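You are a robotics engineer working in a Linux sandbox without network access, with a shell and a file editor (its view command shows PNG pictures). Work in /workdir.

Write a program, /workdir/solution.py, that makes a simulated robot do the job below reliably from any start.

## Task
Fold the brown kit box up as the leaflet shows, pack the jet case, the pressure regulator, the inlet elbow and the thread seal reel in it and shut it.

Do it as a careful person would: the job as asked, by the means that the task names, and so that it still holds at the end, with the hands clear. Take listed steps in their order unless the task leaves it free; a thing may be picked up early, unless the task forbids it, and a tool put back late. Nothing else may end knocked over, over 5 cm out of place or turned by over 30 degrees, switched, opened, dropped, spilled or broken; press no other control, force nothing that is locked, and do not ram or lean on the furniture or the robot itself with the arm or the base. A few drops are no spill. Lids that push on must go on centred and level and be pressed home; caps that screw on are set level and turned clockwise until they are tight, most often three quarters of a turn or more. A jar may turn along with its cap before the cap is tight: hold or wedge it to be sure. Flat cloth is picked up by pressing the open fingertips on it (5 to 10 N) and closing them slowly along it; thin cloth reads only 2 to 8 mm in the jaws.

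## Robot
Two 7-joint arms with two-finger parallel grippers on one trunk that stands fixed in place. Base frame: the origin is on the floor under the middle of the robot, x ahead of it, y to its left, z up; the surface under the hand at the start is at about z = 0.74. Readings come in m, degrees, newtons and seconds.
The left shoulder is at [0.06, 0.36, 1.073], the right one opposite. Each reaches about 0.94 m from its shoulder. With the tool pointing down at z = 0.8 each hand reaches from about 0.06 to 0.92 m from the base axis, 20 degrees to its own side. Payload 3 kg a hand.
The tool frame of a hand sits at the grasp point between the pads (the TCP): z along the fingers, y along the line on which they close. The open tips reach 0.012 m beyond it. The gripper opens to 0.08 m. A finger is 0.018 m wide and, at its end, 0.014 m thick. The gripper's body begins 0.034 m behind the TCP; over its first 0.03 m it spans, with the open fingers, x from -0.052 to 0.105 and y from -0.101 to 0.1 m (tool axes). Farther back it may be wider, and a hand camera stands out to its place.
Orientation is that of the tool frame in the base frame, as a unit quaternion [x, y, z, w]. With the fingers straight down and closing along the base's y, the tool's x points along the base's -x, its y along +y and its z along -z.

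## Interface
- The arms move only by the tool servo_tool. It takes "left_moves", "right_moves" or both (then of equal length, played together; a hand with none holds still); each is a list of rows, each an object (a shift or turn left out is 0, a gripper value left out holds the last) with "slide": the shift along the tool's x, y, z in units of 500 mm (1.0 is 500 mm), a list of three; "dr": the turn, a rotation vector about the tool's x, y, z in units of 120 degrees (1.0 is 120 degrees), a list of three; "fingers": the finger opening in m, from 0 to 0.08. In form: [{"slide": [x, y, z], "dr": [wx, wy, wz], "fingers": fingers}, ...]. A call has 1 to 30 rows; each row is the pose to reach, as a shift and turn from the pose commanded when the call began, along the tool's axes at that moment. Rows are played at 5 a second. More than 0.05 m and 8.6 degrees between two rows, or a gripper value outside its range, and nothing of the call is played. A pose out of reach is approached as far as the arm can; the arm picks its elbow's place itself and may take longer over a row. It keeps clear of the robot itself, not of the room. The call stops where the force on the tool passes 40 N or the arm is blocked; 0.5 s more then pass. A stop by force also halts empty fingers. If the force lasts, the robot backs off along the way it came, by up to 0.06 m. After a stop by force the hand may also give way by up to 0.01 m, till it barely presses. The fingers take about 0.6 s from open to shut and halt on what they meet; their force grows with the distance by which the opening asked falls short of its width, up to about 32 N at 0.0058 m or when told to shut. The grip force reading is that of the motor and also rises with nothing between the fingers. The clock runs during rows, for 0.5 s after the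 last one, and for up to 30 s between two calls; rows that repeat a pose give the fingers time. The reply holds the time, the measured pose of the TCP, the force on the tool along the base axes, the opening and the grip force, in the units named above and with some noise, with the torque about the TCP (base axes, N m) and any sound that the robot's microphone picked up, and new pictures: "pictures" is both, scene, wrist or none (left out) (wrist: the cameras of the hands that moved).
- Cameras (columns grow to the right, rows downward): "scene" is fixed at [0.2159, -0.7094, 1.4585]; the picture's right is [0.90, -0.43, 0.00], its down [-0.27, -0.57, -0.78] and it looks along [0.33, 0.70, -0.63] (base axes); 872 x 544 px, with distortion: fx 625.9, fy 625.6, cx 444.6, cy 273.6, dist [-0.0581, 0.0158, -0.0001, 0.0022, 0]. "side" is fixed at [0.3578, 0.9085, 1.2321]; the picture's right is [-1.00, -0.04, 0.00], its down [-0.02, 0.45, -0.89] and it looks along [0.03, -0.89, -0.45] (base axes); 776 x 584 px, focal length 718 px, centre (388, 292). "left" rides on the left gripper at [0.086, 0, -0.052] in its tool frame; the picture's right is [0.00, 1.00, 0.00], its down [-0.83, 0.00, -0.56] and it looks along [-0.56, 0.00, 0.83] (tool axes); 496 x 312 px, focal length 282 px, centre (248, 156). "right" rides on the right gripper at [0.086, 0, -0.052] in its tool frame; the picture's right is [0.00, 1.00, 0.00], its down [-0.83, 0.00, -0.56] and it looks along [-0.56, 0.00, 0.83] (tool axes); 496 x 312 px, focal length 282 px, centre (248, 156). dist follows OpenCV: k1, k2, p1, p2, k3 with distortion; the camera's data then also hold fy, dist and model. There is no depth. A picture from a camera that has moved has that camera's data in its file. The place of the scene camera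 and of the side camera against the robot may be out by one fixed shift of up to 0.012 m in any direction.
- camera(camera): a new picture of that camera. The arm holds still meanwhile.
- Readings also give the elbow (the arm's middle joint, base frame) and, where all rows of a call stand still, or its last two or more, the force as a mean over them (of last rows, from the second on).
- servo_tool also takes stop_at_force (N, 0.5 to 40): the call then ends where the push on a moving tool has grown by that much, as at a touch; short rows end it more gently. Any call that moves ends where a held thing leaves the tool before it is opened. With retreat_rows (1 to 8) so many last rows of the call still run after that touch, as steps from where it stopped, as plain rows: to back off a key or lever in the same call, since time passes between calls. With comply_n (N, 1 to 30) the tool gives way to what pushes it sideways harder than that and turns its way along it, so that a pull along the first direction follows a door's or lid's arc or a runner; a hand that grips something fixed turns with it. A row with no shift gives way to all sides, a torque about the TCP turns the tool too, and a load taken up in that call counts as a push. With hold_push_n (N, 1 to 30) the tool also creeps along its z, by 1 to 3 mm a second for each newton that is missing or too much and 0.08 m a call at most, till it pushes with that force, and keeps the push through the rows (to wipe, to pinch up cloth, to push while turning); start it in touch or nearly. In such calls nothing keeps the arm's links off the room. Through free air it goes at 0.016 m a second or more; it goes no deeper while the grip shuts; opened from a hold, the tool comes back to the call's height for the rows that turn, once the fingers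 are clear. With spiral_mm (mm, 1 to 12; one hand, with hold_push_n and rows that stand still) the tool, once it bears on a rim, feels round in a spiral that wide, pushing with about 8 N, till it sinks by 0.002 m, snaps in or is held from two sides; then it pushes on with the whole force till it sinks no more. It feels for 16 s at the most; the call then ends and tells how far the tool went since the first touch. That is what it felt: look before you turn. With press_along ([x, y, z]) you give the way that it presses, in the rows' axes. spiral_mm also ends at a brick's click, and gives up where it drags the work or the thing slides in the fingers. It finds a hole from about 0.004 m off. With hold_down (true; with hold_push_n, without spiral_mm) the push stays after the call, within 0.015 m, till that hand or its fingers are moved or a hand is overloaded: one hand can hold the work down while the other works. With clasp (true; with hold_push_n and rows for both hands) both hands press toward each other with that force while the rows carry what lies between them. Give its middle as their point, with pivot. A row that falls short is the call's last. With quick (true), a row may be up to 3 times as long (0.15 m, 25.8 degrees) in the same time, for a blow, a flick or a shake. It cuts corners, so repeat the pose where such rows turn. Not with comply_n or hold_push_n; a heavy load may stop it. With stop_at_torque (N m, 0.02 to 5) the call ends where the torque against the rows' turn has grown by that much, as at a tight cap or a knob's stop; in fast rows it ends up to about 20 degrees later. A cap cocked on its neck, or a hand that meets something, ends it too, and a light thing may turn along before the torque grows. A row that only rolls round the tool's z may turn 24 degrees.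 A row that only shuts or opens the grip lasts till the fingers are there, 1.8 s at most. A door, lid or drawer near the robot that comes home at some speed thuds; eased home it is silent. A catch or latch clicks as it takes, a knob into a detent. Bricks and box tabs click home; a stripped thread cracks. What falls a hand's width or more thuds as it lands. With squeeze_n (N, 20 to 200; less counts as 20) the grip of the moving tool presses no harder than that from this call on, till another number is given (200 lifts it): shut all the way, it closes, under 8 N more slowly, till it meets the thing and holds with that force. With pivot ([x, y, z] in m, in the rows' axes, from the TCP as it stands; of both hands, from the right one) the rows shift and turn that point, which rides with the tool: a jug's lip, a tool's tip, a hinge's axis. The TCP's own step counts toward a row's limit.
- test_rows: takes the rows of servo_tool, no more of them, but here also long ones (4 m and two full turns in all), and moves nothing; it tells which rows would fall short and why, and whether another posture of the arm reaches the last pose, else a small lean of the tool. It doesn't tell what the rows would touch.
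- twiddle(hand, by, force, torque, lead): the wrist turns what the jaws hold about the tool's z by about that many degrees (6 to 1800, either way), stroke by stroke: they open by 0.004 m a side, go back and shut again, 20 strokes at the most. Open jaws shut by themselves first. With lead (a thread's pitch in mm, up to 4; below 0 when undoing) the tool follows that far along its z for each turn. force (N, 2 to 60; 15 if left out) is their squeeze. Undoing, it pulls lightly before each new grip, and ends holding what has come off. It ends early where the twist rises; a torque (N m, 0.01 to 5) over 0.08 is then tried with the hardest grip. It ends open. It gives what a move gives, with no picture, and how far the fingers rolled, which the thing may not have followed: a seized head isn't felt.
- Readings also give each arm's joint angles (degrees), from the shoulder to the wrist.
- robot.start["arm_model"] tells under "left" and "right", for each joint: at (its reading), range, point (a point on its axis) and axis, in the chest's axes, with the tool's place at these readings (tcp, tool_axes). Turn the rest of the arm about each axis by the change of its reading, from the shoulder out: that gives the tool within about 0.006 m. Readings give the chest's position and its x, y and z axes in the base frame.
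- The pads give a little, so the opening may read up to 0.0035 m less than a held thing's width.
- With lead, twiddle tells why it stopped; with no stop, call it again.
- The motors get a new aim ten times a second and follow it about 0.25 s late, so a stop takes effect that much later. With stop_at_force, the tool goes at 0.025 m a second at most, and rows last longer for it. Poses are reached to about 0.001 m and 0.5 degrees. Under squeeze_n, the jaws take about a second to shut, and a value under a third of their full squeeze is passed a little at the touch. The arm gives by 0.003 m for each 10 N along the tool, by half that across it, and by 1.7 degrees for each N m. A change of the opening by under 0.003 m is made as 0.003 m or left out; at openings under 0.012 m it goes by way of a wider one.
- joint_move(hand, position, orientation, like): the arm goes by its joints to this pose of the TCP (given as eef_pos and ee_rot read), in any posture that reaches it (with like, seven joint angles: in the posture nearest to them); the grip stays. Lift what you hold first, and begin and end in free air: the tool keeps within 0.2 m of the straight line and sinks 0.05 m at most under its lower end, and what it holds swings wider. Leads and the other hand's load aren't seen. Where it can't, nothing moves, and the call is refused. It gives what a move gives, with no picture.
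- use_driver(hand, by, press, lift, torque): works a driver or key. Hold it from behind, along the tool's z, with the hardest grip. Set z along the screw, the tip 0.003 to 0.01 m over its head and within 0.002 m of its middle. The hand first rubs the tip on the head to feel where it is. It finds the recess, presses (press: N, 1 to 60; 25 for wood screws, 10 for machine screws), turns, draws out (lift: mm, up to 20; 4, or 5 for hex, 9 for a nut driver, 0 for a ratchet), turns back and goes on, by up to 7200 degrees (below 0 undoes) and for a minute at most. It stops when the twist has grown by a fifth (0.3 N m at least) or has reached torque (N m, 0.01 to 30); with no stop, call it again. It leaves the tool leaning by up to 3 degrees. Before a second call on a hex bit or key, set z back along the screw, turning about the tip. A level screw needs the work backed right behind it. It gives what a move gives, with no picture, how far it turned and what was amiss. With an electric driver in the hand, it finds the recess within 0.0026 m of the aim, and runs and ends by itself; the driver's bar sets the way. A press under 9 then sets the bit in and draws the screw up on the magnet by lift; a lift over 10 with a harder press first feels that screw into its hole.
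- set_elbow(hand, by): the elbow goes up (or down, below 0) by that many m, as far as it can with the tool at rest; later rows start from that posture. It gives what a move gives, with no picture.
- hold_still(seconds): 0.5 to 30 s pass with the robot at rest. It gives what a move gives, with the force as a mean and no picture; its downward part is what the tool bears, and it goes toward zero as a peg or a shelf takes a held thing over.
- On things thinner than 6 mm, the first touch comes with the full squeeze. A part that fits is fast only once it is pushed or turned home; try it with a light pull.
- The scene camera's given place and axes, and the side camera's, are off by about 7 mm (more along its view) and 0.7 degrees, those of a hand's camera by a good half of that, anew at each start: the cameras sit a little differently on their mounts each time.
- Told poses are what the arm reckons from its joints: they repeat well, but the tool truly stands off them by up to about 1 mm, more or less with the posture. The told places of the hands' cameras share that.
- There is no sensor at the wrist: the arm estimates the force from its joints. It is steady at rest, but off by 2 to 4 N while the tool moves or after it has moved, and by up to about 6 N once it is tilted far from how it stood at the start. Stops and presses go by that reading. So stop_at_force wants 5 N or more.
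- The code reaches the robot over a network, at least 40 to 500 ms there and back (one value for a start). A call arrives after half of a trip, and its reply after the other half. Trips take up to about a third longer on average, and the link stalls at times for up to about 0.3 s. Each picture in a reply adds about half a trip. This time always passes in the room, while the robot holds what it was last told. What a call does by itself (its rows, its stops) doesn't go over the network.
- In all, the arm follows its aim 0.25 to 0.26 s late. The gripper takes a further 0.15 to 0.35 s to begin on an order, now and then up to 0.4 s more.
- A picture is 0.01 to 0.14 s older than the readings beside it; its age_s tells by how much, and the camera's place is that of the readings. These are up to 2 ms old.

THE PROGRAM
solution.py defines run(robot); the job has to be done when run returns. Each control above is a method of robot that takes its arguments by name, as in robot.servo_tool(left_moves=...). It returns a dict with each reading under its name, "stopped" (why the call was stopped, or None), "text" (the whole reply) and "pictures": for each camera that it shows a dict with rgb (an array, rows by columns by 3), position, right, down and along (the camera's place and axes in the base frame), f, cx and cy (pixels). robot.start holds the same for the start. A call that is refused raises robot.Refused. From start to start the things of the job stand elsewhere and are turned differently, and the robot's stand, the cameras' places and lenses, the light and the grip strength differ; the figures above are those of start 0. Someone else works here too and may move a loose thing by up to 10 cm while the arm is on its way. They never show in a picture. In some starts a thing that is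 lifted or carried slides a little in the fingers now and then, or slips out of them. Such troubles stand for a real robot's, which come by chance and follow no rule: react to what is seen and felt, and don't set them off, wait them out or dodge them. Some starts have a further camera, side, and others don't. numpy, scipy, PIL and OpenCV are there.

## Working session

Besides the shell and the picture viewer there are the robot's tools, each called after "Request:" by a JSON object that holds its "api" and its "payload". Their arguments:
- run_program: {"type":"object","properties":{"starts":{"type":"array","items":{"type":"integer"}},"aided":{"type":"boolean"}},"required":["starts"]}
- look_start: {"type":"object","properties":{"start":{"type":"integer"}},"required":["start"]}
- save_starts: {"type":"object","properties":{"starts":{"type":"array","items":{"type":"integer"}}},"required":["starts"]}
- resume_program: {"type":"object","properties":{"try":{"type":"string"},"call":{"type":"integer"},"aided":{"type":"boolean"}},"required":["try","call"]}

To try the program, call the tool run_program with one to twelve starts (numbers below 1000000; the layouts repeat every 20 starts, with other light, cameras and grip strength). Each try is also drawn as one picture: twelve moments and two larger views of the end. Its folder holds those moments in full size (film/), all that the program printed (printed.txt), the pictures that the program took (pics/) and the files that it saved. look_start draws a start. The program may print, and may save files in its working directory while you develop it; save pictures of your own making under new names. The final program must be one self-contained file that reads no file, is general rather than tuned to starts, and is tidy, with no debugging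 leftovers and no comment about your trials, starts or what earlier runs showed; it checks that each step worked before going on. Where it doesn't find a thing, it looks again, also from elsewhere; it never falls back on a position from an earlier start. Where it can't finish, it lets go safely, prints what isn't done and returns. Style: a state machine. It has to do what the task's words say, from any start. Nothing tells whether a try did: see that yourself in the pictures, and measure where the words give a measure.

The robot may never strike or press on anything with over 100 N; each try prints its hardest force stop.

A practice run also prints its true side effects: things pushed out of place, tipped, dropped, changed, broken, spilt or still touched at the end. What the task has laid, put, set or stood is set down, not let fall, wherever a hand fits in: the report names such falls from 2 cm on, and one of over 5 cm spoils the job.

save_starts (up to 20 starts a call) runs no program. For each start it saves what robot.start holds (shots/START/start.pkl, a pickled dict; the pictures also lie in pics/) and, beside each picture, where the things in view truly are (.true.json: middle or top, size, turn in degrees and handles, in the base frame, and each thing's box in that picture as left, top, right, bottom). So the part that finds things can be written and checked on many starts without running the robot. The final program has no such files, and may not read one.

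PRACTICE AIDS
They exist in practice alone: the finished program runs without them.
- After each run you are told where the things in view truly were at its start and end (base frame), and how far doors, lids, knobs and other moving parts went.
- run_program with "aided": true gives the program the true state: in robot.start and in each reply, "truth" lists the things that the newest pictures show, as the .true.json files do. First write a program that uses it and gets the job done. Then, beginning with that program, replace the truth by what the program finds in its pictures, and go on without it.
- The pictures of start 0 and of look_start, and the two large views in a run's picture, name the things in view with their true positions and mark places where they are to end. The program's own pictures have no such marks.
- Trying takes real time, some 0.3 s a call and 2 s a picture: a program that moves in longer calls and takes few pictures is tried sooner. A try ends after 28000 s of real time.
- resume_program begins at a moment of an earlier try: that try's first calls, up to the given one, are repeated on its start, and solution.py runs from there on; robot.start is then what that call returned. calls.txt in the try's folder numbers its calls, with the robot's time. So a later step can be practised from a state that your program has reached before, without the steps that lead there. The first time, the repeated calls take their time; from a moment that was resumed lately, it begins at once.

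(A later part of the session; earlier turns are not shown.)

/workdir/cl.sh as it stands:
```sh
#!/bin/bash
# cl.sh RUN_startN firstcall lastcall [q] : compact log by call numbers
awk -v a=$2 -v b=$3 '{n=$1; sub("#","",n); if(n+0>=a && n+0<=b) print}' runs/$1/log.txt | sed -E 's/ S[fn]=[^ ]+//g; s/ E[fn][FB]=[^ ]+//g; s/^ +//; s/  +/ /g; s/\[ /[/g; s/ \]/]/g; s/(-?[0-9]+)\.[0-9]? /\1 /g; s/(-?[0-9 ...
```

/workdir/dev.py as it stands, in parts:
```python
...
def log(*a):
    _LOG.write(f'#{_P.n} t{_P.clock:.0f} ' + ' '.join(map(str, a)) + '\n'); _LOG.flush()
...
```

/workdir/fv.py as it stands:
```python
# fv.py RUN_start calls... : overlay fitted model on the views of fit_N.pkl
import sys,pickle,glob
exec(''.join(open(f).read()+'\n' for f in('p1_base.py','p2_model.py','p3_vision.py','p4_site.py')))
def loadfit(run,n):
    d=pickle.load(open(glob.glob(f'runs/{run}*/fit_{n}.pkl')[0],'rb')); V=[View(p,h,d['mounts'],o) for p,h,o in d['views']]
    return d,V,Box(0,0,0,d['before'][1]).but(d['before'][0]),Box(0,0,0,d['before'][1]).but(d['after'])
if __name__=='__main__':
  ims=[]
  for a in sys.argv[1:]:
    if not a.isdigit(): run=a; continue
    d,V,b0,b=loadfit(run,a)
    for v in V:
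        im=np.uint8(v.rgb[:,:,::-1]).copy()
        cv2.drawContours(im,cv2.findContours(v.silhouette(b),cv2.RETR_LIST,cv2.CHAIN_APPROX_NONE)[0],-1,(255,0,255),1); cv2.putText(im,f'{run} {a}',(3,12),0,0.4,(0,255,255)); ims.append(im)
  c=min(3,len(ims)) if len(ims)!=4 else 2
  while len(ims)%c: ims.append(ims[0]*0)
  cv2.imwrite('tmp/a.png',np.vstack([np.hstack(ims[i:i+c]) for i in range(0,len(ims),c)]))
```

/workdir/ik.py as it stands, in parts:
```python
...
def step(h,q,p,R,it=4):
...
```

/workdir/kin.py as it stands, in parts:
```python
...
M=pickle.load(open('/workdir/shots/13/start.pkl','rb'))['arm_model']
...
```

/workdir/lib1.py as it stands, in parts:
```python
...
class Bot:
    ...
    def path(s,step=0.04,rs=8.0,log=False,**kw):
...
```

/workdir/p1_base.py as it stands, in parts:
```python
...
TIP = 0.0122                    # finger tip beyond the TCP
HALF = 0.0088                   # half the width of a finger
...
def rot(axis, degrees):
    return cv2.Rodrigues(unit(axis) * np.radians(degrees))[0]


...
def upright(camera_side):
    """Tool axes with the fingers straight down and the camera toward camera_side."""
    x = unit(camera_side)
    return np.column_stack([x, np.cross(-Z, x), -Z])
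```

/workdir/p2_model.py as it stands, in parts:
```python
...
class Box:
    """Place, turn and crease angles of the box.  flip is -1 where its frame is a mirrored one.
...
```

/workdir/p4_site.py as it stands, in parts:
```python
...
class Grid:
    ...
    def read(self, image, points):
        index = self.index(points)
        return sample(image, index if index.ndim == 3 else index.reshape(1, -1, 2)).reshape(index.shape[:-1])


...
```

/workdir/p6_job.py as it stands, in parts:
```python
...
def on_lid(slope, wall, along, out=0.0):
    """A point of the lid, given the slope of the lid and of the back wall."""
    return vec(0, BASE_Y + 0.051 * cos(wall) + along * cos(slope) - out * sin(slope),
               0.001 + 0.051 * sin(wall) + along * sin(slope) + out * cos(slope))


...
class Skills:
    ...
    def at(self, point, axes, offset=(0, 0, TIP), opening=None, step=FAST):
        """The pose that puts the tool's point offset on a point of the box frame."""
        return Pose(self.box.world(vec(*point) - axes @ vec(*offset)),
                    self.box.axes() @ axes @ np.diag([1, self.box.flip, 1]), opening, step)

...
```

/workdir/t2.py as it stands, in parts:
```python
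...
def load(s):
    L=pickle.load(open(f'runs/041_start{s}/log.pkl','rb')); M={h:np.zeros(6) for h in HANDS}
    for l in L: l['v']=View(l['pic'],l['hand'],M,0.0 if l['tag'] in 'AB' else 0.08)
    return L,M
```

```bash
cd /workdir; N=70 W=200 ./cl.sh 072_start20 125 200
```

```text
#125 s r [23 -16 35] F[7 3 15] w79 LS=147 LFE=-16 LBE=-16
#126 s r [22 -16 34] F[7 3 15] w79 LS=149 LFE=-23 LBE=-23
#127 s r [21 -17 33] F[3 5 18] w79 LS=152 LFE=-29 LBE=-29
#128 s r [21 -17 32] F[0 5 20] w79 LFE=-35 LBE=-35
#129 s r [20 -17 30] F[-1 7 21] w79 LS=156 LFE=-44 LBE=-44
#131 s r [81 -16 85] F[-0 0 -0] w79 LS=92 LFE=-32 LBE=-33
#132 s r [-0 200 173] F[-1 1 0] w0
#133 fit n121 sh0.000 (0.481,0.059,-1.1) err(0.4,-1.4,-0.1) tilt0
#133 STATE ears
#134 s l [-20 -126 21] F[-1 0 -1] w79
#135 s l [-20 -173 152] F[0 0 -0] w0
#135 s r [-14 256 172] F[-1 1 0] w0
#136 s l [-20 -159 173] F[0 -0 -1] w0
#136 s r [-19 280 172] F[-0 1 0] w0
#138 fit n232 sh0.000 (0.482,0.060,-0.7) err(0.7,-1.3,0.3) tilt0
#139 s r [-5 269 121] F[1 1 1] w79
#140 s r [0 266 45] F[-1 2 1] w79
#141 s r [0 266 17] F[-3 0 15] w79
#142 s r [0 266 17] F[-4 0 21] w79
#143 s l [122 -117 46] F[0 -0 -0] w69
#144 s l [82 -122 46] F[0 0 -0] w49 LFE=-10 LS=94
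#145 s l [83 -122 46] F[1 0 1] w1 LFE=15 LS=91 BW=-3
#146 s l [57 -45 46] F[-0 -4 1] w1 LFE=130
#147 s l [72 -33 46] F[-1 -5 2] w1 LFE=153
#149 s l [46 -70 46] F[3 -2 -0] w1 LFE=97
#150 s l [46 -69 45] F[0 -0 -0] w29 LFE=84
#151 s l [-122 -117 45] F[0 -0 -0] w69 BW=-0
#152 s l [-83 -123 45] F[-0 0 -0] w49 RFE=-11 RS=94
#153 s l [-83 -123 46] F[-0 0 0] w1 RFE=15 RS=90
#154 s l [-57 -44 46] F[0 -3 0] w1 RFE=130
#155 s l [-72 -31 46] F[2 -3 1] w1 RFE=152
#157 s l [-46 -69 45] F[-1 -1 -1] w1 RFE=96
#158 s l [-46 -69 46] F[-0 -0 -1] w29 RFE=84
#159 s l [120 118 46] F[0 0 -1] w69
#160 t l [121 118 46] F[0 -0 -1] w69
#160 txt ['left hand out of reach, approached as far as the arm can: row 1']
#161 s l [82 126 47] F[2 5 -0] w50 B[0.477, 0.062, 0.742]-180 LBE=-18
#162 s l [83 122 45] F[0 0 -0] w0 B[0.467, 0.065, 0.741]-177 LBE=-13
#162 TROUBLE ears the card is not between the fingers ['ears', 'fold_ear', 'pinch_card']
#163 s l [82 122 46] F[1 0 -0] w79 LBE=-16
#164 s l [-6 -360 300] F[0 0 -1] w79
#165 j l [-6 -360 300] F[-0 0 -0] w79
#166 s r [1 264 16] F[-2 -3 21] w79
#167 s r [-0 266 24] F[0 1 1] w79
#168 s r [4 479 300] F[-1 -0 0] w79
#169 s l [15 -240 429] F[-0 0 -0] w0
#169 s r [22 360 430] F[-2 1 1] w0
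#172 s l [35 -241 409] F[-0 0 -0] w0
#172 s r [43 359 411] F[-1 0 0] w0
#174 fit n474 sh0.000 (0.470,0.062,2.0) err(2.3,-1.3,0.0) tilt0
#174 STATE ears
#175 s l [-19 -159 172] F[-0 -0 -0] w0
#175 s r [-19 279 173] F[-0 1 0] w0
#177 fit n149 sh0.001 (0.469,0.062,2.1) err(1.2,-1.2,0.1) tilt0
#178 s r [-4 270 121] F[-0 1 0] w79
#179 s r [0 266 46] F[-0 1 2] w79
#180 s r [0 266 17] F[-2 0 13] w79
#181 s r [0 266 16] F[-5 0 25] w79
#182 s l [86 74 114] F[0 -0 -1] w69
#183 s l [109 123 46] F[-1 -0 -0] w69
#184 s l [84 123 46] F[1 0 -1] w49 LBE=-11
#185 s l [83 123 45] F[0 1 -1] w1 LBE=14
#186 s l [55 46 45] F[-1 -2 -1] w1 B[0.471, 0.063, 0.742]-178 LBE=124
#187 s l [76 28 46] F[-1 -2 -0] w1 LBE=155
#189 s l [47 70 45] F[-0 -1 -1] w1 LBE=95
#190 s l [46 69 46] F[-0 -0 -1] w29 LBE=90
#191 s l [-68 117 46] F[-1 -0 0] w69
#192 s l [-69 117 46] F[-1 -0 0] w49
#193 s l [-68 117 46] F[-1 -0 -1] w0
#193 TROUBLE ears the card is not between the fingers ['ears', 'fold_ear', 'pinch_card']
```

```bash
cd /workdir; grep -E "fit n|TROUBLE|STATE" runs/072_start20/log.txt | sed -n '8,40p' | cut -c1-220; grep -E "^ *#(15[89]|16[0-7]) " runs/072_start20/log.txt | cut -c1-200; python3 fv.py 072_start20 138 177
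```

```text
#40 t66 STATE near_side
#43 t70   fit n268 sh0.000 (0.538,0.104,-23.7) err(-0.2,-1.0,0.3) tilt0
#50 t86   fit n149 sh0.000 (0.538,0.104,-23.7) err(-0.1,-0.7,0.3) tilt0
#60 t105   fit n147 sh0.000 (0.544,0.103,-22.7) err(0.1,-0.9,0.3) tilt0 Sn=7/6
#69 t123   fit n142 sh0.000 (0.545,0.103,-22.3) err(0.1,-0.4,-0.3) tilt0 Sn=33/32
#80 t142   fit n163 sh0.000 (0.545,0.103,-22.4) err(0.2,-1.3,0.6) tilt0 Sn=92/92 EnF=-31/-33 EnB=-32
#80 t142 STATE shift
#85 t153   fit n278 sh0.000 (0.540,0.103,-22.7) err(0.5,-0.5,0.3) tilt0 Sn=91/92 EnF=-32/-33 EnB=-33
#90 t166 STATE shift
#93 t170   fit n244 sh0.001 (0.484,0.060,0.1) err(0.6,-1.3,0.1) tilt0 Sn=89/90 EnF=-32/-33 EnB=-34
#93 t170 STATE far_side
#96 t172   fit n245 sh0.000 (0.483,0.060,0.1) err(0.4,-1.2,0.1) tilt0 Sn=89/90 EnF=-32/-33 EnB=-34
#102 t187   fit n118 sh0.000 (0.483,0.060,0.1) err(0.0,-1.0,0.1) tilt0 Sn=89/90 EnF=-32/-33 EnB=-34
#111 t205   fit n109 sh0.000 (0.481,0.059,-0.8) err(0.1,-0.8,0.2) tilt0 Sf=9/8 Sn=89/90 EnF=-32/-33 EnB=-35
#121 t224   fit n102 sh0.000 (0.480,0.059,-1.1) err(0.5,-0.3,-0.1) tilt0 Sf=35/32 Sn=89/90 EnF=-32/-33 EnB=-35
#133 t245   fit n121 sh0.000 (0.481,0.059,-1.1) err(0.4,-1.4,-0.1) tilt0 Sf=93/92 EfF=-31/-32 EfB=-31 Sn=89/90 EnF=-32/-33 EnB=-34
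#133 t245 STATE ears
#138 t254   fit n232 sh0.000 (0.482,0.060,-0.7) err(0.7,-1.3,0.3) tilt0 Sf=93 EfF=-32/-32 EfB=-31 Sn=89/90 EnF=-31/-33 EnB=-33
#162 t311 TROUBLE ears the card is not between the fingers ['ears', 'fold_ear', 'pinch_card']
#174 t332   fit n474 sh0.000 (0.470,0.062,2.0) err(2.3,-1.3,0.0) tilt0 Sf=91 EfF=87/84 EfB=-15 Sn=89 EnF=87/84 EnB=33
#174 t332 STATE ears
#177 t337   fit n149 sh0.001 (0.469,0.062,2.1) err(1.2,-1.2,0.1) tilt0 Sf=89 EfF=87/84 EfB=-15 Sn=89/91 EnF=87/84 EnB=33
#193 t380 TROUBLE ears the card is not between the fingers ['ears', 'fold_ear', 'pinch_card']
#204 t398   fit n489 sh0.000 (0.473,0.062,1.7) err(1.5,-1.4,-0.3) tilt0 Sf=91 EfF=87/84 EfB=87 Sn=88 EnF=87/84 EnB=36
#204 t398 STATE ears
#207 t404   fit n164 sh0.001 (0.471,0.062,1.9) err(-0.1,-1.0,-0.1) tilt0 Sf=89 EfF=87/84 EfB=87 Sn=87/91 EnF=87/84 EnB=36
#214 t423 TROUBLE ears the card is not between the fingers ['ears', 'fold_ear', 'pinch_card']
#225 t443   fit n494 sh0.000 (0.473,0.061,1.8) err(1.5,-1.6,-0.2) tilt0 Sf=91 EfF=87/84 EfB=93 Sn=86 EnF=87/84 EnB=48
#225 t443 STATE ears
#228 t448   fit n166 sh0.002 (0.471,0.062,2.0) err(0.3,-1.2,-0.0) tilt0 Sf=89 EfF=87/84 EfB=93 Sn=86/91 EnF=87/84 EnB=48
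#235 t467 TROUBLE ears the card is not between the fingers ['ears', 'fold_ear', 'pinch_card']
#246 t485   fit n491 sh0.000 (0.473,0.061,1.8) err(1.8,-1.7,-0.2) tilt0 Sf=91 EfF=87/84 EfB=93 Sn=86 EnF=87/84 EnB=60
#246 t485 STATE ears
      #158 t302 s l [-46.9 -69.8  46.1] F[-0.3 -0.3 -1.5] w29.8 q[49 20 -14 147 19 15 11] RFE=84
      #159 t306 s l [120.9 118.6  46. ] F[ 0.8  0.6 -1.5] w69.9 q[61 51 -27 92 30 45 95]
      #160 t308 t l [121.4 118.1  46.4] F[ 0.1 -0.4 -1.4] w69.9 q[42 46 -5 93 6 41 108]
#160 t308   txt ['left hand out of reach, approached as far as the arm can: row 1']
      #161 t309 s l [ 82.8 126.1  47.2] F[ 2.7  5.3 -0.3] w50.3 q[48 43 -8 100 9 37 109] B[0.477, 0.062, 0.742]-180.0 LBE=-18
      #162 t311 s l [ 83.  122.9  45.9] F[ 0.9  0.5 -0.8] w0.0 q[48 43 -8 100 9 37 109] B[0.467, 0.065, 0.741]-177.0 LBE=-13
#162 t311 TROUBLE ears the card is not between the fingers ['ears', 'fold_ear', 'pinch_card']
      #163 t313 s l [ 82.9 122.7  46.2] F[ 1.1  0.5 -0.9] w79.7 q[48 43 -8 101 9 37 109] LBE=-16
      #164 t318 s l [  -6.1 -360.3  300.9] F[ 0.2  0.3 -1. ] w79.7 q[22 -22 -29 144 -12 56 2]
      #165 t320 j l [  -6.  -360.   300.4] F[-0.2  0.7 -0.6] w79.7 q[-7 -19 -1 144 0 55 -8]
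      #166 t321 s r [  1.  264.   16.8] F[-2.2 -3.  21.4] w79.9 q[-1 28 13 139 81 34 24]
      #167 t322 s r [ -0.1 266.2  24.1] F[0.1 1.7 1.7] w79.9 q[-1 26 13 140 81 34 25]
```

View /workdir/tmp/a.png

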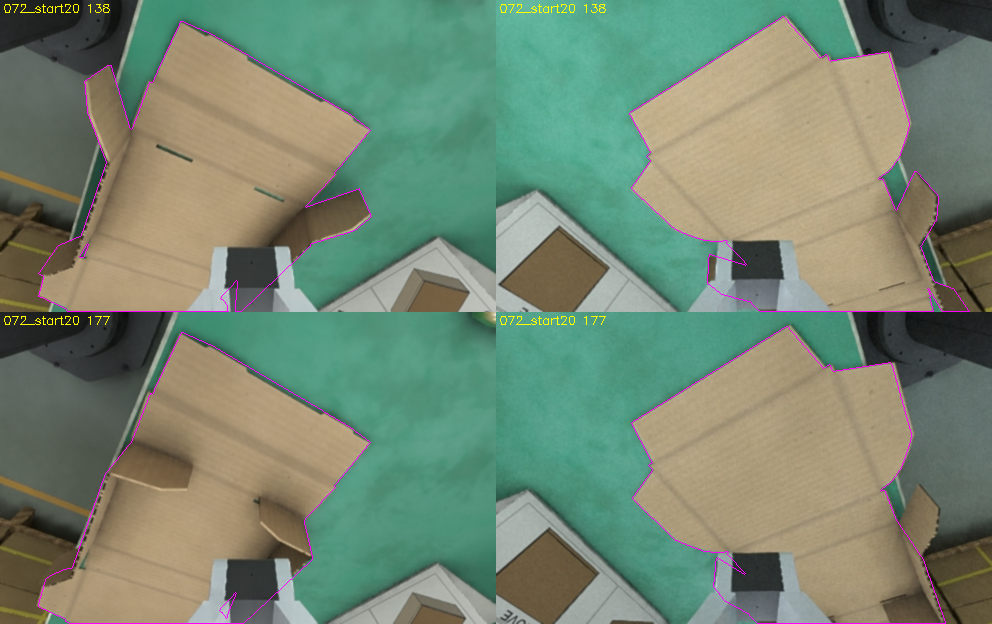

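```bash
cd /workdir; grep -nE "STATE|TROUBLE" runs/072_start38/log.txt | tail -12 | cut -c1-200; n=$(grep -E "STATE raise_lid" runs/072_start38/log.txt | head -1 | sed -E 's/#([0-9]+).*/\1/'); N=75 W=150 ./cl.sh 072_start38 $((n+22)) $((n+80)) q
```

```text
245:#239 t406 STATE roll_over
261:#255 t437 STATE back_wall
309:#301 t531 STATE wings
371:#364 t628 STATE flap
414:#404 t705 STATE pack
427:#415 t727 STATE pack
441:#427 t751 STATE pack
457:#441 t780 STATE pack
470:#453 t801 STATE pack
473:#455 t803 STATE raise_lid
504:#486 t864 STATE shut
546:#510 t902 TROUBLE shut left hand out of reach, approached as far as the arm can: row 1 (row 1: joint 1, 6 at its end (1 is at the shoulder); short by 0.008 m and 5.0 degrees) ['shut', 'move', 'pla
#477 s l [49 80 228] F[1 0 0] w2 q[-13 22 59 117 -29 63 63] LF=10 L=8
#479 s l [49 257 135] F[2 -4 -1] w2 q[-51 14 70 150 16 19 5] LF=39 L=0
#480 s l [49 229 122] F[2 -4 -0] w2 q[4 28 36 120 -47 81 71] LF=104
#482 s l [49 246 130] F[2 0 1] w2 q[-19 11 43 141 -25 37 48] LF=68
#483 s l [50 246 129] F[0 -2 -0] w50 q[-19 11 43 142 -25 36 48] LF=55
#484 s l [-69 190 241] F[0 -1 -0] w0 q[-2 -26 44 153 23 49 24]
#485 t l [-69 190 241] F[1 -1 -0] w0 q[31 -20 9 154 4 46 39]
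#485 txt ['left hand out of reach, approached as far as the arm can: row 1']
#486 fit n225 sh0.000 (0.437,-0.078,2.2) err(-1.1,0.8,0.2) tilt0 front=88/89 top=88/91 inner=91/88 back=31 flap=56/55 Wf=100 Wn=101/99
#486 STATE shut
#487 s l [0 349 90] F[1 -1 -1] w70 q[98 -37 -106 159 30 18 -127]
#488 t l [0 349 90] F[1 -0 -2] w70 q[124 -14 -125 155 67 37 -151]
#488 txt ['left hand out of reach, approached as far as the arm can: row 1']
#489 s l [-0 44 105] F[1 1 -0] w70 q[164 -41 -116 132 82 -3 -138] L=43 BW=90
#490 s r [-0 -78 74] F[-0 -0 -0] w80 q[27 14 -5 147 85 37 -149]
#491 s r [-0 -139 87] F[0 -0 0] w80 q[30 8 -9 152 57 23 -125]
#492 s l [-0 30 88] F[0 -0 1] w70 q[164 -51 -113 130 77 -11 -139] L=65
#493 s r [-0 -77 68] F[0 -5 -1] w80 q[34 14 -3 148 64 19 -123] L=61 LF=98
#494 s l [-0 26 74] F[0 0 0] w70 q[163 -57 -112 128 75 -15 -140] LF=92 L=86 BW=87
#494 s r [0 -82 69] F[-0 -2 1] w80 q[33 14 -3 148 64 20 -124]
#495 s r [-0 -213 127] F[1 1 0] w80 q[23 -1 -15 156 41 29 -122]
#496 s l [-0 26 73] F[1 -2 0] w70 q[164 -70 -105 118 91 -33 -164]
#496 txt ['left hand out of reach, approached as far as the arm can: row 2 (row 2: joint 1, 6 at its end (1 is at the shoulder); short by 0.003 m and 
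#497 s l [-0 26 73] F[1 -2 0] w70 q[164 -70 -105 118 91 -33 -164]
#497 txt ['left hand out of reach, approached as far as the arm can: row 1 (row 1: joint 1, 6 at its end (1 is at the shoulder); short by 0.004 m and 
#498 s l [-0 27 73] F[0 -2 1] w70 q[164 -70 -105 119 91 -33 -164]
#498 txt ['left hand out of reach, approached as far as the arm can: row 1 (row 1: joint 1, 6 at its end (1 is at the shoulder); short by 0.004 m and 
#499 s l [-0 28 73] F[1 -1 -0] w70 q[163 -70 -105 119 91 -33 -164]
#499 txt ['left hand out of reach, approached as far as the arm can: row 1 (row 1: joint 1, 6 at its end (1 is at the shoulder); short by 0.004 m and 
#500 s l [-0 28 73] F[0 -1 -1] w70 q[164 -70 -105 118 92 -33 -164]
#500 txt ['left hand out of reach, approached as far as the arm can: row 1 (row 1: joint 1, 6 at its end (1 is at the shoulder); short by 0.005 m and 
#501 s l [-1 30 73] F[0 -1 -1] w70 q[164 -70 -105 119 92 -33 -164]
#501 txt ['left hand out of reach, approached as far as the arm can: row 1 (row 1: joint 1, 6 at its end (1 is at the shoulder); short by 0.005 m and 
#502 s l [-1 30 73] F[1 -1 -1] w70 q[164 -70 -105 119 92 -33 -164]
#502 txt ['left hand out of reach, approached as far as the arm can: row 1 (row 1: joint 1, 6 at its end (1 is at the shoulder); short by 0.005 m and 
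#503 s l [-0 31 73] F[1 -1 -1] w70 q[163 -70 -105 119 92 -33 -164]
#503 txt ['left hand out of reach, approached as far as the arm can: row 1 (row 1: joint 1, 6 at its end (1 is at the shoulder); short by 0.005 m and 
#504 s l [-1 32 73] F[1 -1 -1] w70 q[163 -70 -105 119 92 -33 -164]
#504 txt ['left hand out of reach, approached as far as the arm can: row 1 (row 1: joint 1, 6 at its end (1 is at the shoulder); short by 0.006 m and 
#505 s l [-1 32 73] F[1 -1 -1] w70 q[163 -70 -105 119 92 -33 -164]
#505 txt ['left hand out of reach, approached as far as the arm can: row 1 (row 1: joint 1, 6 at its end (1 is at the shoulder); short by 0.006 m and 
#506 s l [-1 33 73] F[0 -1 -1] w70 q[164 -68 -106 119 92 -33 -163]
#506 txt ['left hand out of reach, approached as far as the arm can: row 1 (row 1: joint 1, 6 at its end (1 is at the shoulder); short by 0.006 m and 
#507 s l [-1 33 73] F[0 -1 -1] w70 q[164 -68 -106 119 92 -33 -163]
#507 txt ['left hand out of reach, approached as far as the arm can: row 1 (row 1: joint 1, 6 at its end (1 is at the shoulder); short by 0.007 m and 
#508 s l [-2 34 73] F[0 -1 -1] w70 q[164 -68 -106 120 92 -33 -163]
#508 txt ['left hand out of reach, approached as far as the arm can: row 1 (row 1: joint 1, 6 at its end (1 is at the shoulder); short by 0.007 m and 
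#509 s l [-1 35 73] F[0 -1 -1] w70 q[163 -68 -106 120 92 -33 -163]
#509 txt ['left hand out of reach, approached as far as the arm can: row 1 (row 1: joint 1, 6 at its end (1 is at the shoulder); short by 0.007 m and 
#510 s l [-1 35 73] F[0 -1 -1] w70 q[164 -68 -106 119 92 -33 -163]
#510 txt ['left hand out of reach, approached as far as the arm can: row 1 (row 1: joint 1, 6 at its end (1 is at the shoulder); short by 0.008 m and 
#510 TROUBLE shut left hand out of reach, approached as far as the arm can: row 1 (row 1: joint 1, 6 at its end (1 is at the shoulder); short by 0.008
#511 s l [-1 35 73] F[0 -1 -1] w80 q[164 -68 -106 119 92 -33 -163]
#512 s l [8 176 213] F[1 -1 -0] w80 q[139 -37 -102 122 158 -33 -209]
#512 txt ['left hand out of reach, approached as far as the arm can: row 7 (row 7: joint 6, 7 at its end (1 is at the shoulder); short by 0.017 m and 
#513 s l [8 176 213] F[1 -1 -0] w80 q[139 -37 -101 122 158 -33 -209]
#514 s l [8 184 214] F[0 -1 -1] w80 q[137 -36 -101 122 159 -33 -207]
#514 txt ['left hand out of reach, approached as far as the arm can: row 2 (row 2: joint 6, 7 at its end (1 is at the shoulder); short by 0.018 m and 
#515 s l [8 184 214] F[0 -1 -1] w80 q[137 -36 -101 122 159 -33 -207]
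#516 s l [8 192 215] F[-0 -0 -0] w80 q[136 -34 -102 123 162 -32 -209]
#516 txt ['left hand out of reach, approached as far as the arm can: row 2 (row 2: joint 5, 6, 7 at its end (1 is at the shoulder); short by 0.018 m a
#517 s l [8 192 215] F[0 -0 -1] w80 q[136 -34 -102 123 162 -32 -209]
#518 s l [9 200 216] F[0 -0 -0] w80 q[135 -33 -102 123 162 -33 -208]
#518 txt ['left hand out of reach, approached as far as the arm can: row 2 (row 2: joint 5, 6, 7 at its end (1 is at the shoulder); short by 0.019 m a
#519 s l [9 200 216] F[0 -1 -1] w80 q[135 -33 -102 123 162 -33 -208]
#520 s l [10 207 217] F[0 -1 -1] w80 q[133 -33 -100 124 162 -33 -208]
#520 txt ['left hand out of reach, approached as far as the arm can: row 2 (row 2: joint 5, 6, 7 at its end (1 is at the shoulder); short by 0.02 m an
#521 s l [10 205 217] F[0 -1 -1] w80 q[133 -33 -101 124 162 -33 -207]
#522 s l [10 207 217] F[0 -1 -0] w80 q[133 -33 -100 124 162 -33 -208]
#522 txt ['left hand out of reach, approached as far as the arm can: row 2 (row 2: joint 5, 6, 7 at its end (1 is at the shoulder); short by 0.024 m a
#522 END
```

```bash
cd /workdir; cat kin.py ik.py | head -120; cat mock.py; python3 - <<'E'
import pickle
s=pickle.load(open('shots/0/start.pkl','rb'))
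for h in ('left','right'):
    print(h,[ (j['at'],j['range']) for j in s['arm_model'][h]['joints']] if 'joints' in s['arm_model'][h] else s['arm_model'][h])
E
```

```text
import numpy as np, pickle
from scipy.spatial.transform import Rotation as Rot
M=pickle.load(open('/workdir/shots/13/start.pkl','rb'))['arm_model']
CH=np.array([0,0,1.0731])
def fk(h,q):
    m=M[h]; R=np.eye(3); t=np.zeros(3); pts=[]; ax=[]
    for a,p,q0,qi in zip(m['axis'],m['point'],m['at'],q):
        a=np.array(a)/np.linalg.norm(a); p=np.array(p)
        pts.append(R@p+t+CH); ax.append(R@a)
        Ri=Rot.from_rotvec(a*np.radians(qi-q0)).as_matrix()
        t=R@(p-Ri@p)+t; R=R@Ri
    return R@np.array(m['tcp'])+t+CH,R@np.array(m['tool_axes']).T,np.array(pts),np.array(ax)
def segd(a,b,c,d):
    s=np.linspace(0,1,41)[:,None]; A=a+s*(b-a); B=c+s*(d-c)
    D=np.linalg.norm(A[:,None]-B[None],axis=2); i,j=np.unravel_index(D.argmin(),D.shape); return D.min(),i/40,j/40
def chain(h,q):
    p,R,P,ax=fk(h,q)
    return {'upper':(P[1],P[2]),'fore':(P[3],P[4]),'wrist':(P[4],P[6]),'flange':(P[6],p-R[:,2]*0.1),'hand':(p-R[:,2]*0.1,p)}
def gap(ql,qr):
    L=chain('left',ql); Rr=chain('right',qr)
    return sorted((round(segd(*a,*b)[0],3),n,m,segd(*a,*b)[1:]) for n,a in L.items() for m,b in Rr.items())
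if __name__=='__main__':
    np.set_printoptions(precision=3,suppress=True)
    qr=[12.5, 34.9, 5.2, 112.7, 52.2, 49.6, 44.8]
    print(fk('right',qr)[2],fk('right',qr)[0])
    for ql in ([18.6, 31.5, 23.3, 99.3, -30.9, 99.6, 73.3],[13.6, 16.8, 23.1, 123.7, 10.5, 24.5, 46.8]):
        print(fk('left',ql)[2],fk('left',ql)[0]); print(gap(ql,qr)[:5])
import numpy as np, cv2
from kin import fk, M, gap
from scipy.spatial.transform import Rotation as Rot
def jac(h,q):
    p,R,P,A=fk(h,q); return p,R,np.vstack([np.cross(A,p-P).T,0.3*A.T])
def step(h,q,p,R,it=4):
    q=np.array(q,float); lim=np.array(M[h]['range'])
    for _ in range(it):
        p0,R0,J=jac(h,q); e=np.r_[p-p0,0.3*Rot.from_matrix(R@R0.T).as_rotvec()]
        free=np.ones(7,bool)
        for _ in range(3):
            Jf=J*free; d=np.degrees(Jf.T@np.linalg.solve(Jf@Jf.T+1e-5*np.eye(6),e)); bad=((q+d<lim[:,0])&(d<0))|((q+d>lim[:,1])&(d>0))
            if not bad.any(): break
            free&=~bad
        q=np.clip(q+d*min(1,15/(np.abs(d).max()+1e-9)),lim[:,0],lim[:,1])
    p0,R0,J=jac(h,q)
    return q,np.linalg.norm(p-p0)+0.3*Rot.from_matrix(R@R0.T).magnitude(),np.linalg.svd(J)[1][-1]
# kinematic mock: catches python errors and row-limit violations only
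import sys,os,pickle
os.chdir('/workdir'); from lay import truth
import ik
src=open('solution.py').read(); os.makedirs('tmp/mock',exist_ok=True); S=int(sys.argv[1]) if len(sys.argv)>1 else 13
T=truth(S); st=pickle.load(open(f'shots/{S}/start.pkl','rb')); os.chdir('tmp/mock'); exec(compile(src,'solution.py','exec'))
B=T['brown kit box']; fl=1 if abs(B['yaw'])<90 else -1; B0=Box(*B['centre'][:2],B['yaw'] if fl>0 else wrap(B['yaw']-180),fl)
P={n:[vec(*T[n]['centre'][:2]),T[n]['yaw']] for n in PARTS}; COL={'jet case':(200,90,60),'pressure regulator':(170,50,60),'inlet elbow':(170,165,110),'thread seal reel':(200,170,50)}
class R:
    class Refused(Exception): pass
    def __init__(s):
        s.start=st; s.p={h:(vec(*st[h+'_eef_pos']),Rotation.from_quat(st[h+'_ee_rot']).as_matrix()) for h in HANDS}; s.w={h:0.08 for h in HANDS}; s.t=0; s.held={}; s.pics=0; s.q={h:np.array(st[h+'_joint angles']) for h in HANDS}; s.W={}
    def rep(s):
        r={'clock':s.t,'stopped':None,'text':'heard: click, click' if min(s.w.values())<0.003 and s.p[J().front if J().box else 'left'][1][2,2]>-0.99 else '','pictures':{}}
        for h in HANDS: r.update({h+'_eef_pos':s.p[h][0],h+'_ee_rot':Rotation.from_matrix(s.p[h][1]).as_quat(),h+'_gripper_width':s.w[h],h+'_force':[0,0,17],h+'_joint angles':list(s.q[h]),h+'_elbow':SHOULDER[h]})
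        return r
    def joint_move(s,hand,like,**k):
        q=np.array(like,float)
        for _ in range(10): q,e,sv=ik.step(hand,q,*s.p[hand])
        s.q[hand]=q; return s.rep()
    def hold_still(s,seconds): s.t+=seconds; return s.rep()
    def servo_tool(s,**k):
        for h in HANDS:
            rows=k.get(h+'_moves')
            if not rows: continue
            assert len(rows)<=30; p0,R0=s.p[h]
            for r in rows:
                p=p0+R0@vec(*r['slide'])*0.5; A=R0@Rotation.from_rotvec(np.radians(vec(*r['dr'])*120)).as_matrix()
                assert np.linalg.norm(p-s.p[h][0])<=0.05 and np.linalg.norm(turn_between(A,s.p[h][1]))<=8.6,(r,)
                if h in s.held: P[s.held[h]][0]=p[:2]; P[s.held[h]][1]+=(np.degrees(Rotation.from_matrix(A@s.p[h][1].T).as_rotvec()))[2]
                s.p[h]=(p,A)
                if IK:
                    s.q[h],e,sv=ik.step(h,s.q[h],p,A,2); fr=[f.name for f in traceback.extract_stack()]; stt=[n for n in fr if n in STEPS][:1]
                    w=s.W.setdefault((stt[0] if stt else '',h),dict(e=0,sv=1,j3=0,gap=1,q=None)); w['e']=max(w['e'],e); w['j3']=max(w['j3'],abs(s.q[h][2]))
                    if p[2]<0.80 and sv<w['sv']: w['sv']=sv; w['q']=s.q[h].round().astype(int)
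                    if r is rows[-1]: w['gap']=min(w['gap'],min(g[0] for g in ik.gap(s.q['left'],s.q['right']) if not {'hand','flange'}&set(g[1:3])))
                if 'fingers' in r:
                    assert 0<=r['fingers']<=0.08; s.w[h]=max(r['fingers'],0.002); s.held.pop(h,0)
                    for n in P:
                        if r['fingers']==0 and np.linalg.norm(P[n][0]-p[:2])<0.02 and p[2]<0.77: s.w[h]=PARTS[n].width; s.held[h]=n
            N=len(rows)
        s.t+=N*0.2+0.8; return s.rep()
    def camera(s,camera):
        s.pics+=1; p,A=s.p[camera]; C=A@CAMERA_AXES; C=C/np.linalg.norm(C,axis=0)
        pic=dict(position=p+A@CAMERA_PLACE,right=C[:,0],down=C[:,1],along=C[:,2],f=282,cx=248,cy=156,rgb=np.zeros((312,496,3),np.uint8))
        v=View(pic,camera,{camera:np.zeros(6)},0.08); im=pic['rgb']; im[:]=(90,90,95)
        def poly(Q,c):
            Q=clip_behind(Q,v.told_place+0.02*C[:,2],C[:,2])
            if len(Q)>2: cv2.fillPoly(im,[np.int32(v.project(Q)[0]*16)],c,shift=4)
        poly(rectangle(0.28,1.0,-0.75,0.55)+Z*TABLE,(40,110,80)); poly(rectangle(0.76,0.95,-0.2,0.2)+Z*TABLE,(200,200,200))
        im[v.silhouette(J().box if J().box and J().site else B0)>0]=(150,115,80)
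        for n,(c,a) in P.items():
            for o in PARTS[n].outline: poly(o@rot(Z,a).T+vec(*c,TABLE+0.011),COL[n])
        return {'pictures':{camera:pic},'text':''}
J=lambda: _J
_ce=Skills.catch_edge
def ce_(self,hand,finger,u,z,push):
    r=_ce(self,hand,finger,u,z,push)
    if push==8: self.box=self.box.but({'front':45.,'top':50.})
    return r
Skills.catch_edge=ce_
_re=Skills.raise_edge
def re_(self,hand,name,*a,**k):
    ck=self.check
    def c(*a,**k): self.box=self.box.but({name:34.}); ck(*a,**k)
    self.check=c; _re(self,hand,name,*a,**k); del self.check
Skills.raise_edge=re_
IK=len(sys.argv)>2
if IK: Site.work_place=lambda self,flip: Box(float(sys.argv[2]),float(sys.argv[3])*flip,0,flip)
KEEP=0; r=R(); run(r); print('time',r.t,'pics',r.pics)
for k,w in r.W.items():
    if w['q'] is not None or w['e']>0.004: print(k[0],k[1][0],'e%.0f sv%.2f j3 %.0f gap %.2f'%(w['e']*1000,w['sv'],w['j3'],w['gap']),w['q'])
if not IK: os.system("grep -v '^      #' log.txt | grep -E 'STATE|TROUBLE|Error|REFUSED' | cut -c1-200 | tr '\n' ';'")
left {'at': [8.63, -9.09, 4.95, 141.18, 1.06, 47.93, 12.78], 'range': [[-164.0, 164.0], [-99.0, 99.0], [-164.0, 164.0], [6.0, 174.0], [-164.0, 164.0], [-33.0, 179.0], [-209.0, 119.0]], 'point': [[0.06, 0.36, 0.0], [0.06, 0.36, 0.0], [0.0107, 0.3675, 0.312], [0.0898, 0.3483, 0.325], [0.4212, 0.2714, 0.1287], [0.4212, 0.2714, 0.1287], [0.5069, 0.2519, 0.0216]], 'axis': [[0.0, 0.0, -1.0], [0.15, 0.9887, 0.0], [0.1562, -0.0237, -0.9874], [0.2336, 0.9722, 0.0136], [-0.7233, 0.1644, 0.6707], [0.2215, 0.9752, -0.0001], [0.0008, -0.0001, 1.0]], 'slides': [False, False, False, False, False, False, False], 'tcp': [0.5068, 0.2519, -0.0784], 'tool_axes': [[-1.0, 0.0002, 0.0008], [0.0002, 1.0, 0.0001], [-0.0008, 0.0001, -1.0]]}
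right {'at': [20.26, 6.6, 5.17, 112.6, -0.7, 60.76, 25.67], 'range': [[-164.0, 164.0], [-99.0, 99.0], [-164.0, 164.0], [6.0, 174.0], [-164.0, 164.0], [-33.0, 179.0], [-209.0, 119.0]], 'point': [[0.06, -0.36, 0.0], [0.06, -0.36, 0.0], [0.094, -0.3474, 0.3139], [0.168, -0.3122, 0.3045], [0.5068, -0.15, 0.1894], [0.5068, -0.15, 0.1894], [0.5862, -0.1118, 0.0825]], 'axis': [[0.0, 0.0, 1.0], [-0.3463, 0.9381, 0.0], [0.1078, 0.0398, 0.9934], [-0.4289, 0.9033, 0.0104], [0.7866, 0.3791, -0.4873], [-0.4343, 0.9008, -0.0004], [0.0013, 0.0002, -1.0]], 'slides': [False, False, False, False, False, False, False], 'tcp': [0.5863, -0.1118, -0.0175], 'tool_axes': [[-1.0, -0.0012, -0.0013], [-0.0013, 1.0, 0.0002], [0.0013, 0.0002, -1.0]]}
```

```bash
cd /workdir; for r in 072_start23 072_start29 070_start10 070_start11 070_start14 070_start15 070_start16 070_start17; do n=$(grep -E "STATE shut" runs/$r/log.txt | head -1 | sed -E 's/#([0-9]+).*/\1/'); [ -n "$n" ] && { echo $r $(grep -E "^#$n .*fit" runs/$r/log.txt | cut -c1-70); N=14 W=110 G="^#[0-9]+ [stj] l" ./cl.sh $r $n $((n+11)) q | sed -n '1,3p;$p'; }; done
cat > tmp/sm1.py <<'E'
import sys; sys.path.insert(0,'.')
exec(''.join(open(f).read()+'\n' for f in('p1_base.py','p2_model.py','p3_vision.py','p4_site.py','p5_arms.py','p6_job.py')))
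import ik
from kin import fk,M
np.set_printoptions(precision=0,suppress=True,linewidth=200)
def manifold(h,p,R,n=300,seed=0):
    rng=np.random.default_rng(seed); lim=np.array(M[h]['range']); out=[]
    for _ in range(n):
        q=np.array([20,10,0,130,0,50,0])+rng.normal(size=7)*[40,30,50,20,50,30,80]; q=np.clip(q,lim[:,0],lim[:,1])
        for _ in range(8): q,e,sv=ik.step(h,q,p,R)
        if e<1e-3: out.append((*q,sv*100))
    return np.array(out)
class S(Skills):
    def __init__(s,b): s.box=b
if __name__=='__main__':
  s=S(Box(0.437,-0.078,2,1))
  def behind(slope, wall, along, lean=42, step=0.015):
    edge = HALF if slope + lean > 180 else -HALF
    return s.at(on_lid(slope, wall, along, -0.001), rot(X, -lean) @ upright(Y), (edge, 0, TIP), 0.07, step)
  for a in ((19,19,0.22,45),(135,90,0.07,42),(180,90,0.054,15)):
    P=behind(*a); m=manifold('left',P.place,P.axes,120); m=m[np.argsort(m[:,2])]; print(a,len(m)); print(m[::max(1,len(m)//9)])
E
python3 tmp/sm1.py
```

```text
072_start23 #477 t830 fit n244 sh0.000 (0.429,-0.064,0.9) err(-1.0,0.9,-0.1) til
#478 s l [0 349 91] F[0 2 -1] w70 q[48 14 -50 153 78 58 -158]
#479 s l [0 43 106] F[-0 1 -0] w70 q[70 20 -28 135 102 37 -136] L=43 BW=90
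#482 s l [1 30 88] F[-2 -0 0] w70 q[70 24 -26 133 105 37 -137] L=66
#488 s l [-19 279 172] F[-0 -0 -1] w0 q[73 -20 -55 159 -29 36 -16]
072_start29 #493 t982 fit n252 sh0.000 (0.550,-0.064,0.4) err(-0.4,2.8,0.4) tilt
#494 s l [-0 348 90] F[-1 0 -0] w69 q[-7 22 5 132 63 50 -145]
#495 s l [-0 43 105] F[-1 0 1] w69 q[15 30 20 119 72 26 -124] L=43 BW=90
#498 s l [0 29 87] F[-0 0 0] w69 q[16 34 21 116 73 24 -125] L=65
#504 s l [-20 279 172] F[-0 -0 -0] w0 q[47 6 -30 139 5 36 -46]
070_start10 #464 t1024 fit n238 sh0.000 (0.540,-0.054,1.1) err(-0.8,2.3,0.1) til
#465 s l [-0 349 90] F[0 1 1] w69 q[-7 20 3 135 64 51 -147]
#466 s l [-0 44 105] F[0 2 2] w69 q[15 28 20 121 75 26 -126] L=43 BW=90
#469 s l [0 29 88] F[0 2 4] w69 q[16 32 20 119 77 24 -127] L=65
#475 s l [-20 279 171] F[-0 1 1] w0 q[46 3 -29 142 2 35 -44]
070_start14 #448 t877 fit n250 sh0.000 (0.534,-0.058,-0.7) err(-1.6,2.3,0.3) til
#449 s l [-0 348 91] F[-1 3 -0] w69 q[-8 21 4 133 62 51 -146]
#450 s l [-0 44 105] F[-1 5 0] w69 q[15 28 21 122 74 26 -126] L=43 BW=90
#453 s l [-0 29 88] F[-2 2 1] w69 q[16 32 22 119 75 25 -127] L=65
#459 s l [-19 279 172] F[-1 0 -0] w0 q[42 4 -25 141 2 36 -46]
070_start15 #446 t974 fit n239 sh0.000 (0.521,-0.060,0.8) err(-1.0,1.8,-0.2) til
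#447 s l [0 349 90] F[-0 2 1] w70 q[-4 19 0 138 66 51 -148]
#448 s l [-0 43 107] F[-0 2 1] w70 q[18 27 18 123 80 27 -129] L=43 BW=90
#451 s l [-0 29 89] F[0 1 0] w70 q[19 30 19 121 82 25 -130] L=65
#457 s l [-19 280 172] F[-0 -2 1] w0 q[46 1 -28 145 1 34 -42]
070_start16 #500 t922 fit n233 sh0.000 (0.493,-0.048,1.1) err(-1.5,1.8,0.1) tilt
#501 s l [-0 349 90] F[-2 -1 0] w70 q[2 15 -7 143 68 52 -152]
#502 s l [-0 43 106] F[-1 1 0] w70 q[24 23 13 129 87 28 -133] L=43 BW=90
#505 s l [0 30 89] F[-0 -0 2] w70 q[25 26 14 126 89 27 -135] L=65
#511 s l [-21 280 171] F[-0 0 -0] w0 q[46 -5 -30 151 -4 33 -38]
070_start17 #437 t900 fit n243 sh0.000 (0.475,-0.059,2.7) err(-2.8,2.1,-0.3) til
#438 s l [-0 348 90] F[1 -1 0] w70 q[20 13 -23 148 74 53 -154]
#439 s l [0 43 106] F[1 1 1] w70 q[43 21 -3 130 95 31 -134] L=43 BW=90
#442 s l [-0 29 88] F[0 -0 2] w70 q[43 25 -2 127 98 30 -136] L=66
#448 s l [-20 279 171] F[1 -1 -0] w0 q[62 -10 -44 154 -12 33 -28]
(19, 19, 0.22, 45) 15
[[ 101.  -32. -106.  158.   42.   22. -135.   10.]
 [  27.   10.  -27.  153.   77.   51. -156.   12.]
 [  11.    9.  -11.  154.   76.   49. -156.   12.]
 [   9.    9.   -9.  154.   76.   48. -156.   12.]
 [  -2.    8.    2.  154.   74.   47. -155.   12.]
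 [ -10.    9.   10.  154.   74.   46. -155.   12.]
 [ -11.    9.   11.  154.   74.   46. -155.   12.]
 [ -18.    9.   18.  154.   73.   45. -154.   12.]
 [ -26.    9.   26.  154.   72.   44. -154.   12.]
 [ -32.   10.   31.  154.   71.   43. -154.   11.]
 [ -32.   10.   31.  154.   71.   43. -154.   11.]
 [ -55.   14.   54.  155.   67.   37. -151.   10.]
 [ -96.   66.   66.  157.  -52.   26.  -69.   11.]
 [-105.   88.   66.  154.  -74.   46.  -56.   12.]
 [ -92.   56.   67.  159.  -32.   19.  -83.   12.]]
(135, 90, 0.07, 42) 39
[[-156.  -21. -159.  132.   97.   22. -138.    7.]
 [  47.   20.   -2.  133.  100.   29. -136.    9.]
 [  31.   20.   14.  132.   98.   24. -138.    8.]
 [   4.   38.   22.  125.  -94.  -25.   30.    3.]
 [  13.   23.   32.  132.   96.   18. -139.    6.]
 [ -21.   46.   50.  138.  -52.   -9.  -22.    6.]
 [ -22.   45.   55.  142.  -20.   -9.  -50.   11.]
 [ -15.   40.   63.  132.   82.   -2. -138.    3.]
 [ -23.   46.   64.  142.   24.   -9.  -88.   11.]
 [ -22.   47.   67.  140.   42.   -9. -104.    9.]]
(180, 90, 0.054, 15) 57
[[-158.  -30. -156.  131.   -3.   11.  -44.    9.]
 [  54.   27.   -4.  128.   42.   16.  -76.    8.]
 [  44.   27.    6.  129.   31.   14.  -69.    8.]
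 [  33.   28.   15.  131.   16.   12.  -58.    8.]
 [  27.   28.   19.  131.    7.   11.  -51.    9.]
 [  20.   30.   25.  131.   -6.   11.  -41.    9.]
 [  16.   31.   28.  131.  -13.   12.  -36.    9.]
 [   9.   33.   33.  130.  -26.   13.  -27.    9.]
 [  -3.   40.   44.  127.  -48.   19.  -11.    9.]
 [ -16.   52.   57.  125.  -69.   31.    0.   10.]]
```

```bash
cd /workdir; cat > tmp/qs.py <<'E'
import re,glob,sys,collections,numpy as np
sys.path.insert(0,'.')
from kin import M
lim=np.array(M['left']['range'])
D=collections.defaultdict(list); E=collections.Counter(); J=collections.Counter()
for f in sum([glob.glob(f'runs/{r}_*/log.txt') for r in sys.argv[1:]],[]):
    st=None; run=f.split('/')[1]
    for l in open(f):
        m=re.search(r'STATE (\w+)',l)
        if m: st=m[1]
        m=re.match(r' +#(\d+) t\d+ (\w) (\w) .*q\[([^\]]*)\]',l)
        if m:
            q=np.array(m[4].split(),float); D[st].append((np.minimum(q-lim[:,0],lim[:,1]-q),q,run,m[1],m[3]))
            if m[2]=='t': E[st]+=1
            if m[2]=='j': J[st]+=1
for st,L in D.items():
    Q=np.array([x[1] for x in L]); Mg=np.array([x[0] for x in L])
    bad=sorted({x[2][-2:]+x[4] for x in L if abs(x[1][2])>60})
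    print(st,'elb',E[st],'jm',J[st],'margin',Mg.min(0).astype(int),'|q3|>60',bad)
E
python3 tmp/qs.py 070 072
```

```text
survey elb 0 jm 0 margin [146  86 148  55 160  71 111] |q3|>60 []
calibrate elb 2 jm 0 margin [111  11  80   0  82  46   0] |q3|>60 ['27r']
clear elb 4 jm 3 margin [29 39 16  0 66 29 73] |q3|>60 ['26l', '26r']
near_side elb 4 jm 5 margin [106  34  83  13  59  49  59] |q3|>60 ['26l']
shift elb 0 jm 4 margin [111  42 122   9  60  49  72] |q3|>60 []
far_side elb 1 jm 3 margin [100  36 119  13  68  59  84] |q3|>60 []
ears elb 4 jm 3 margin [ 94  39 128   3  68  34   8] |q3|>60 []
front_wall elb 0 jm 0 margin [111  59 132  13  58  37  74] |q3|>60 []
roll_over elb 5 jm 0 margin [ 84  59 113  15  59  49  58] |q3|>60 []
back_wall elb 8 jm 1 margin [114  48  94  13  54  37  43] |q3|>60 ['23l']
wings elb 0 jm 0 margin [ 90  29 106  19  75  36   0] |q3|>60 []
flap elb 16 jm 41 margin [25 48  6 11 54 36 41] |q3|>60 ['10l', '11l', '14l', '15l', '16l', '17l', '20r', '23l', '27r', '29l', '31l', '32l', '38l', '39l', 't8l']
pack elb 14 jm 28 margin [68  1 72  0 73 35 72] |q3|>60 ['27r']
raise_lid elb 2 jm 3 margin [112  51  94  14  56  37  48] |q3|>60 ['23l', '38l']
shut elb 1 jm 0 margin [ 0 29 39 15  2  0  0] |q3|>60 ['38l']
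verify elb 2 jm 15 margin [ 91  75 109  14 135  65 113] |q3|>60 []
```

```bash
cd /workdir; cat >> tmp/qs.py <<'E'
print()
for st,L in D.items():
    seen=collections.Counter()
    for mg,q,run,n,h in L:
        if mg.min()<8 and run!='072_start38' and seen[run]<2 and sum(seen.values())<7: seen[run]+=1; print(st,run,n,h,q.astype(int))
E
python3 tmp/qs.py 070 072 | sed -n '17,70p'; n=$(grep -E "STATE pack" runs/072_start23/log.txt | head -1 | sed -E 's/#([0-9]+).*/\1/'); N=22 W=110 ./cl.sh 072_start23 $((n-16)) $n q
```

```text
calibrate 070_start17 13 r [ 14 -38   1 173   1  45  14]
calibrate 070_start17 16 r [  0 -17  13 170   9  26  64]
calibrate 072_start23 13 r [  9 -38  10 172   9  45  11]
calibrate 072_start23 16 r [ -7 -16  24 169  15  26  64]
calibrate 072_start27 7 r [ 20 -34  -6 171  -5  43 -71]
calibrate 072_start27 10 r [ 22  -6  -8 173  -4  13 -72]
calibrate 072_start39 16 l [ 49   4   6 146  -1  30 116]
clear 070_start13 31 l [  5 -10   6 174   3  16 -12]
clear 070_start13 33 l [  7   9   2 170  -4   1 -15]
clear 072_start26 20 r [-56 -36  78 174  70  38 -54]
clear 072_start26 21 r [-56 -36  78 174  70  38 -54]
clear 072_start33 30 l [  6 -10   5 174   3  16 -12]
clear 072_start33 32 l [  8   9   1 170  -6   1 -11]
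ears 072_start23 149 r [ 43   8  -2 171  18   1  98]
ears 072_start26 180 r [ 40   9  -3 168   8   3 103]
wings 070_start14 265 l [-20  11  40 136 -12  36 119]
wings 070_start17 249 l [-27   0  50 147  -1  33 114]
wings 070_start16 312 l [-15   2  36 145  -2  33 114]
wings 070_start15 262 l [-21   8  42 139  -9  35 118]
wings 070_start10 281 l [-19  10  38 136 -11  36 119]
wings 070_start8 265 l [-18  11  38 135 -11  37 119]
wings 070_start11 283 l [-19  10  38 137 -10  36 119]
flap 070_start17 322 l [-139    6  158  153   -4   33  -36]
pack 072_start27 393 r [ -61  -90   92  174   91   90 -130]
pack 072_start27 395 r [ -61  -90   91  174   91   90 -130]
#355 s l [-0 329 142] F[-0 -0 -1] w0 q[28 -7 -14 160 -5 27 -70]
#356 fit n122 sh0.000 (0.429,-0.070,0.5) err(-0.4,1.5,0.5) tilt5 front=87 top=88 inner=91/88 back=0/5 flap=23/
#357 s l [50 297 17] F[-0 0 -0] w59 q[24 24 -3 146 21 10 0]
#358 s l [50 247 46] F[1 4 -1] w60 q[28 20 -3 145 12 14 14] LF=87
#359 s l [49 276 31] F[0 1 -2] w30 q[28 22 -6 146 10 12 14] LF=65
#360 s l [49 277 31] F[0 2 -1] w7 q[28 22 -6 146 10 12 14] LF=82
#361 s r [-10 152 22] F[-1 -1 -1] w80 q[55 35 -5 122 109 29 37] B[0.429, -0.076, 0.748]0 LF=72
#362 s l [49 276 31] F[0 0 -1] w2 q[28 22 -6 146 10 12 13] B[0.429, -0.069, 0.749]1 LF=90
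#363 s l [50 269 30] F[-0 0 -0] w2 q[51 26 -25 141 -7 23 34] B[0.429, -0.068, 0.752]0 LF=104 BW=8
#365 s l [50 288 29] F[0 1 1] w2 q[-22 28 38 147 39 8 -27] LF=68
#366 s l [50 288 29] F[1 1 -1] w50 q[-22 28 38 147 39 8 -27] B[0.429, -0.069, 0.748]1 LF=55
#367 s l [-1 290 153] F[0 0 -0] w0 q[-22 -10 45 158 26 29 -44] B[0.429, -0.069, 0.741]1.0
#367 s r [-16 -96 154] F[-0 0 -1] w0 q[43 -6 -15 158 19 24 -11]
#368 s l [-20 280 171] F[-0 0 -1] w0 q[-20 -17 47 159 22 35 -52]
#368 s r [-19 -160 173] F[-1 -0 -0] w0 q[40 -14 -22 160 -9 33 -34]
#369 j l [-19 280 171] F[-0 0 -1] w0 q[36 -12 -14 160 -5 32 -33]
#371 fit n367 sh0.000 (0.428,-0.069,0.4) err(-0.6,0.2,-0.6) tilt0 front=87/89 top=88/92 inner=91/88 back=8 fla
#371 STATE pack
```

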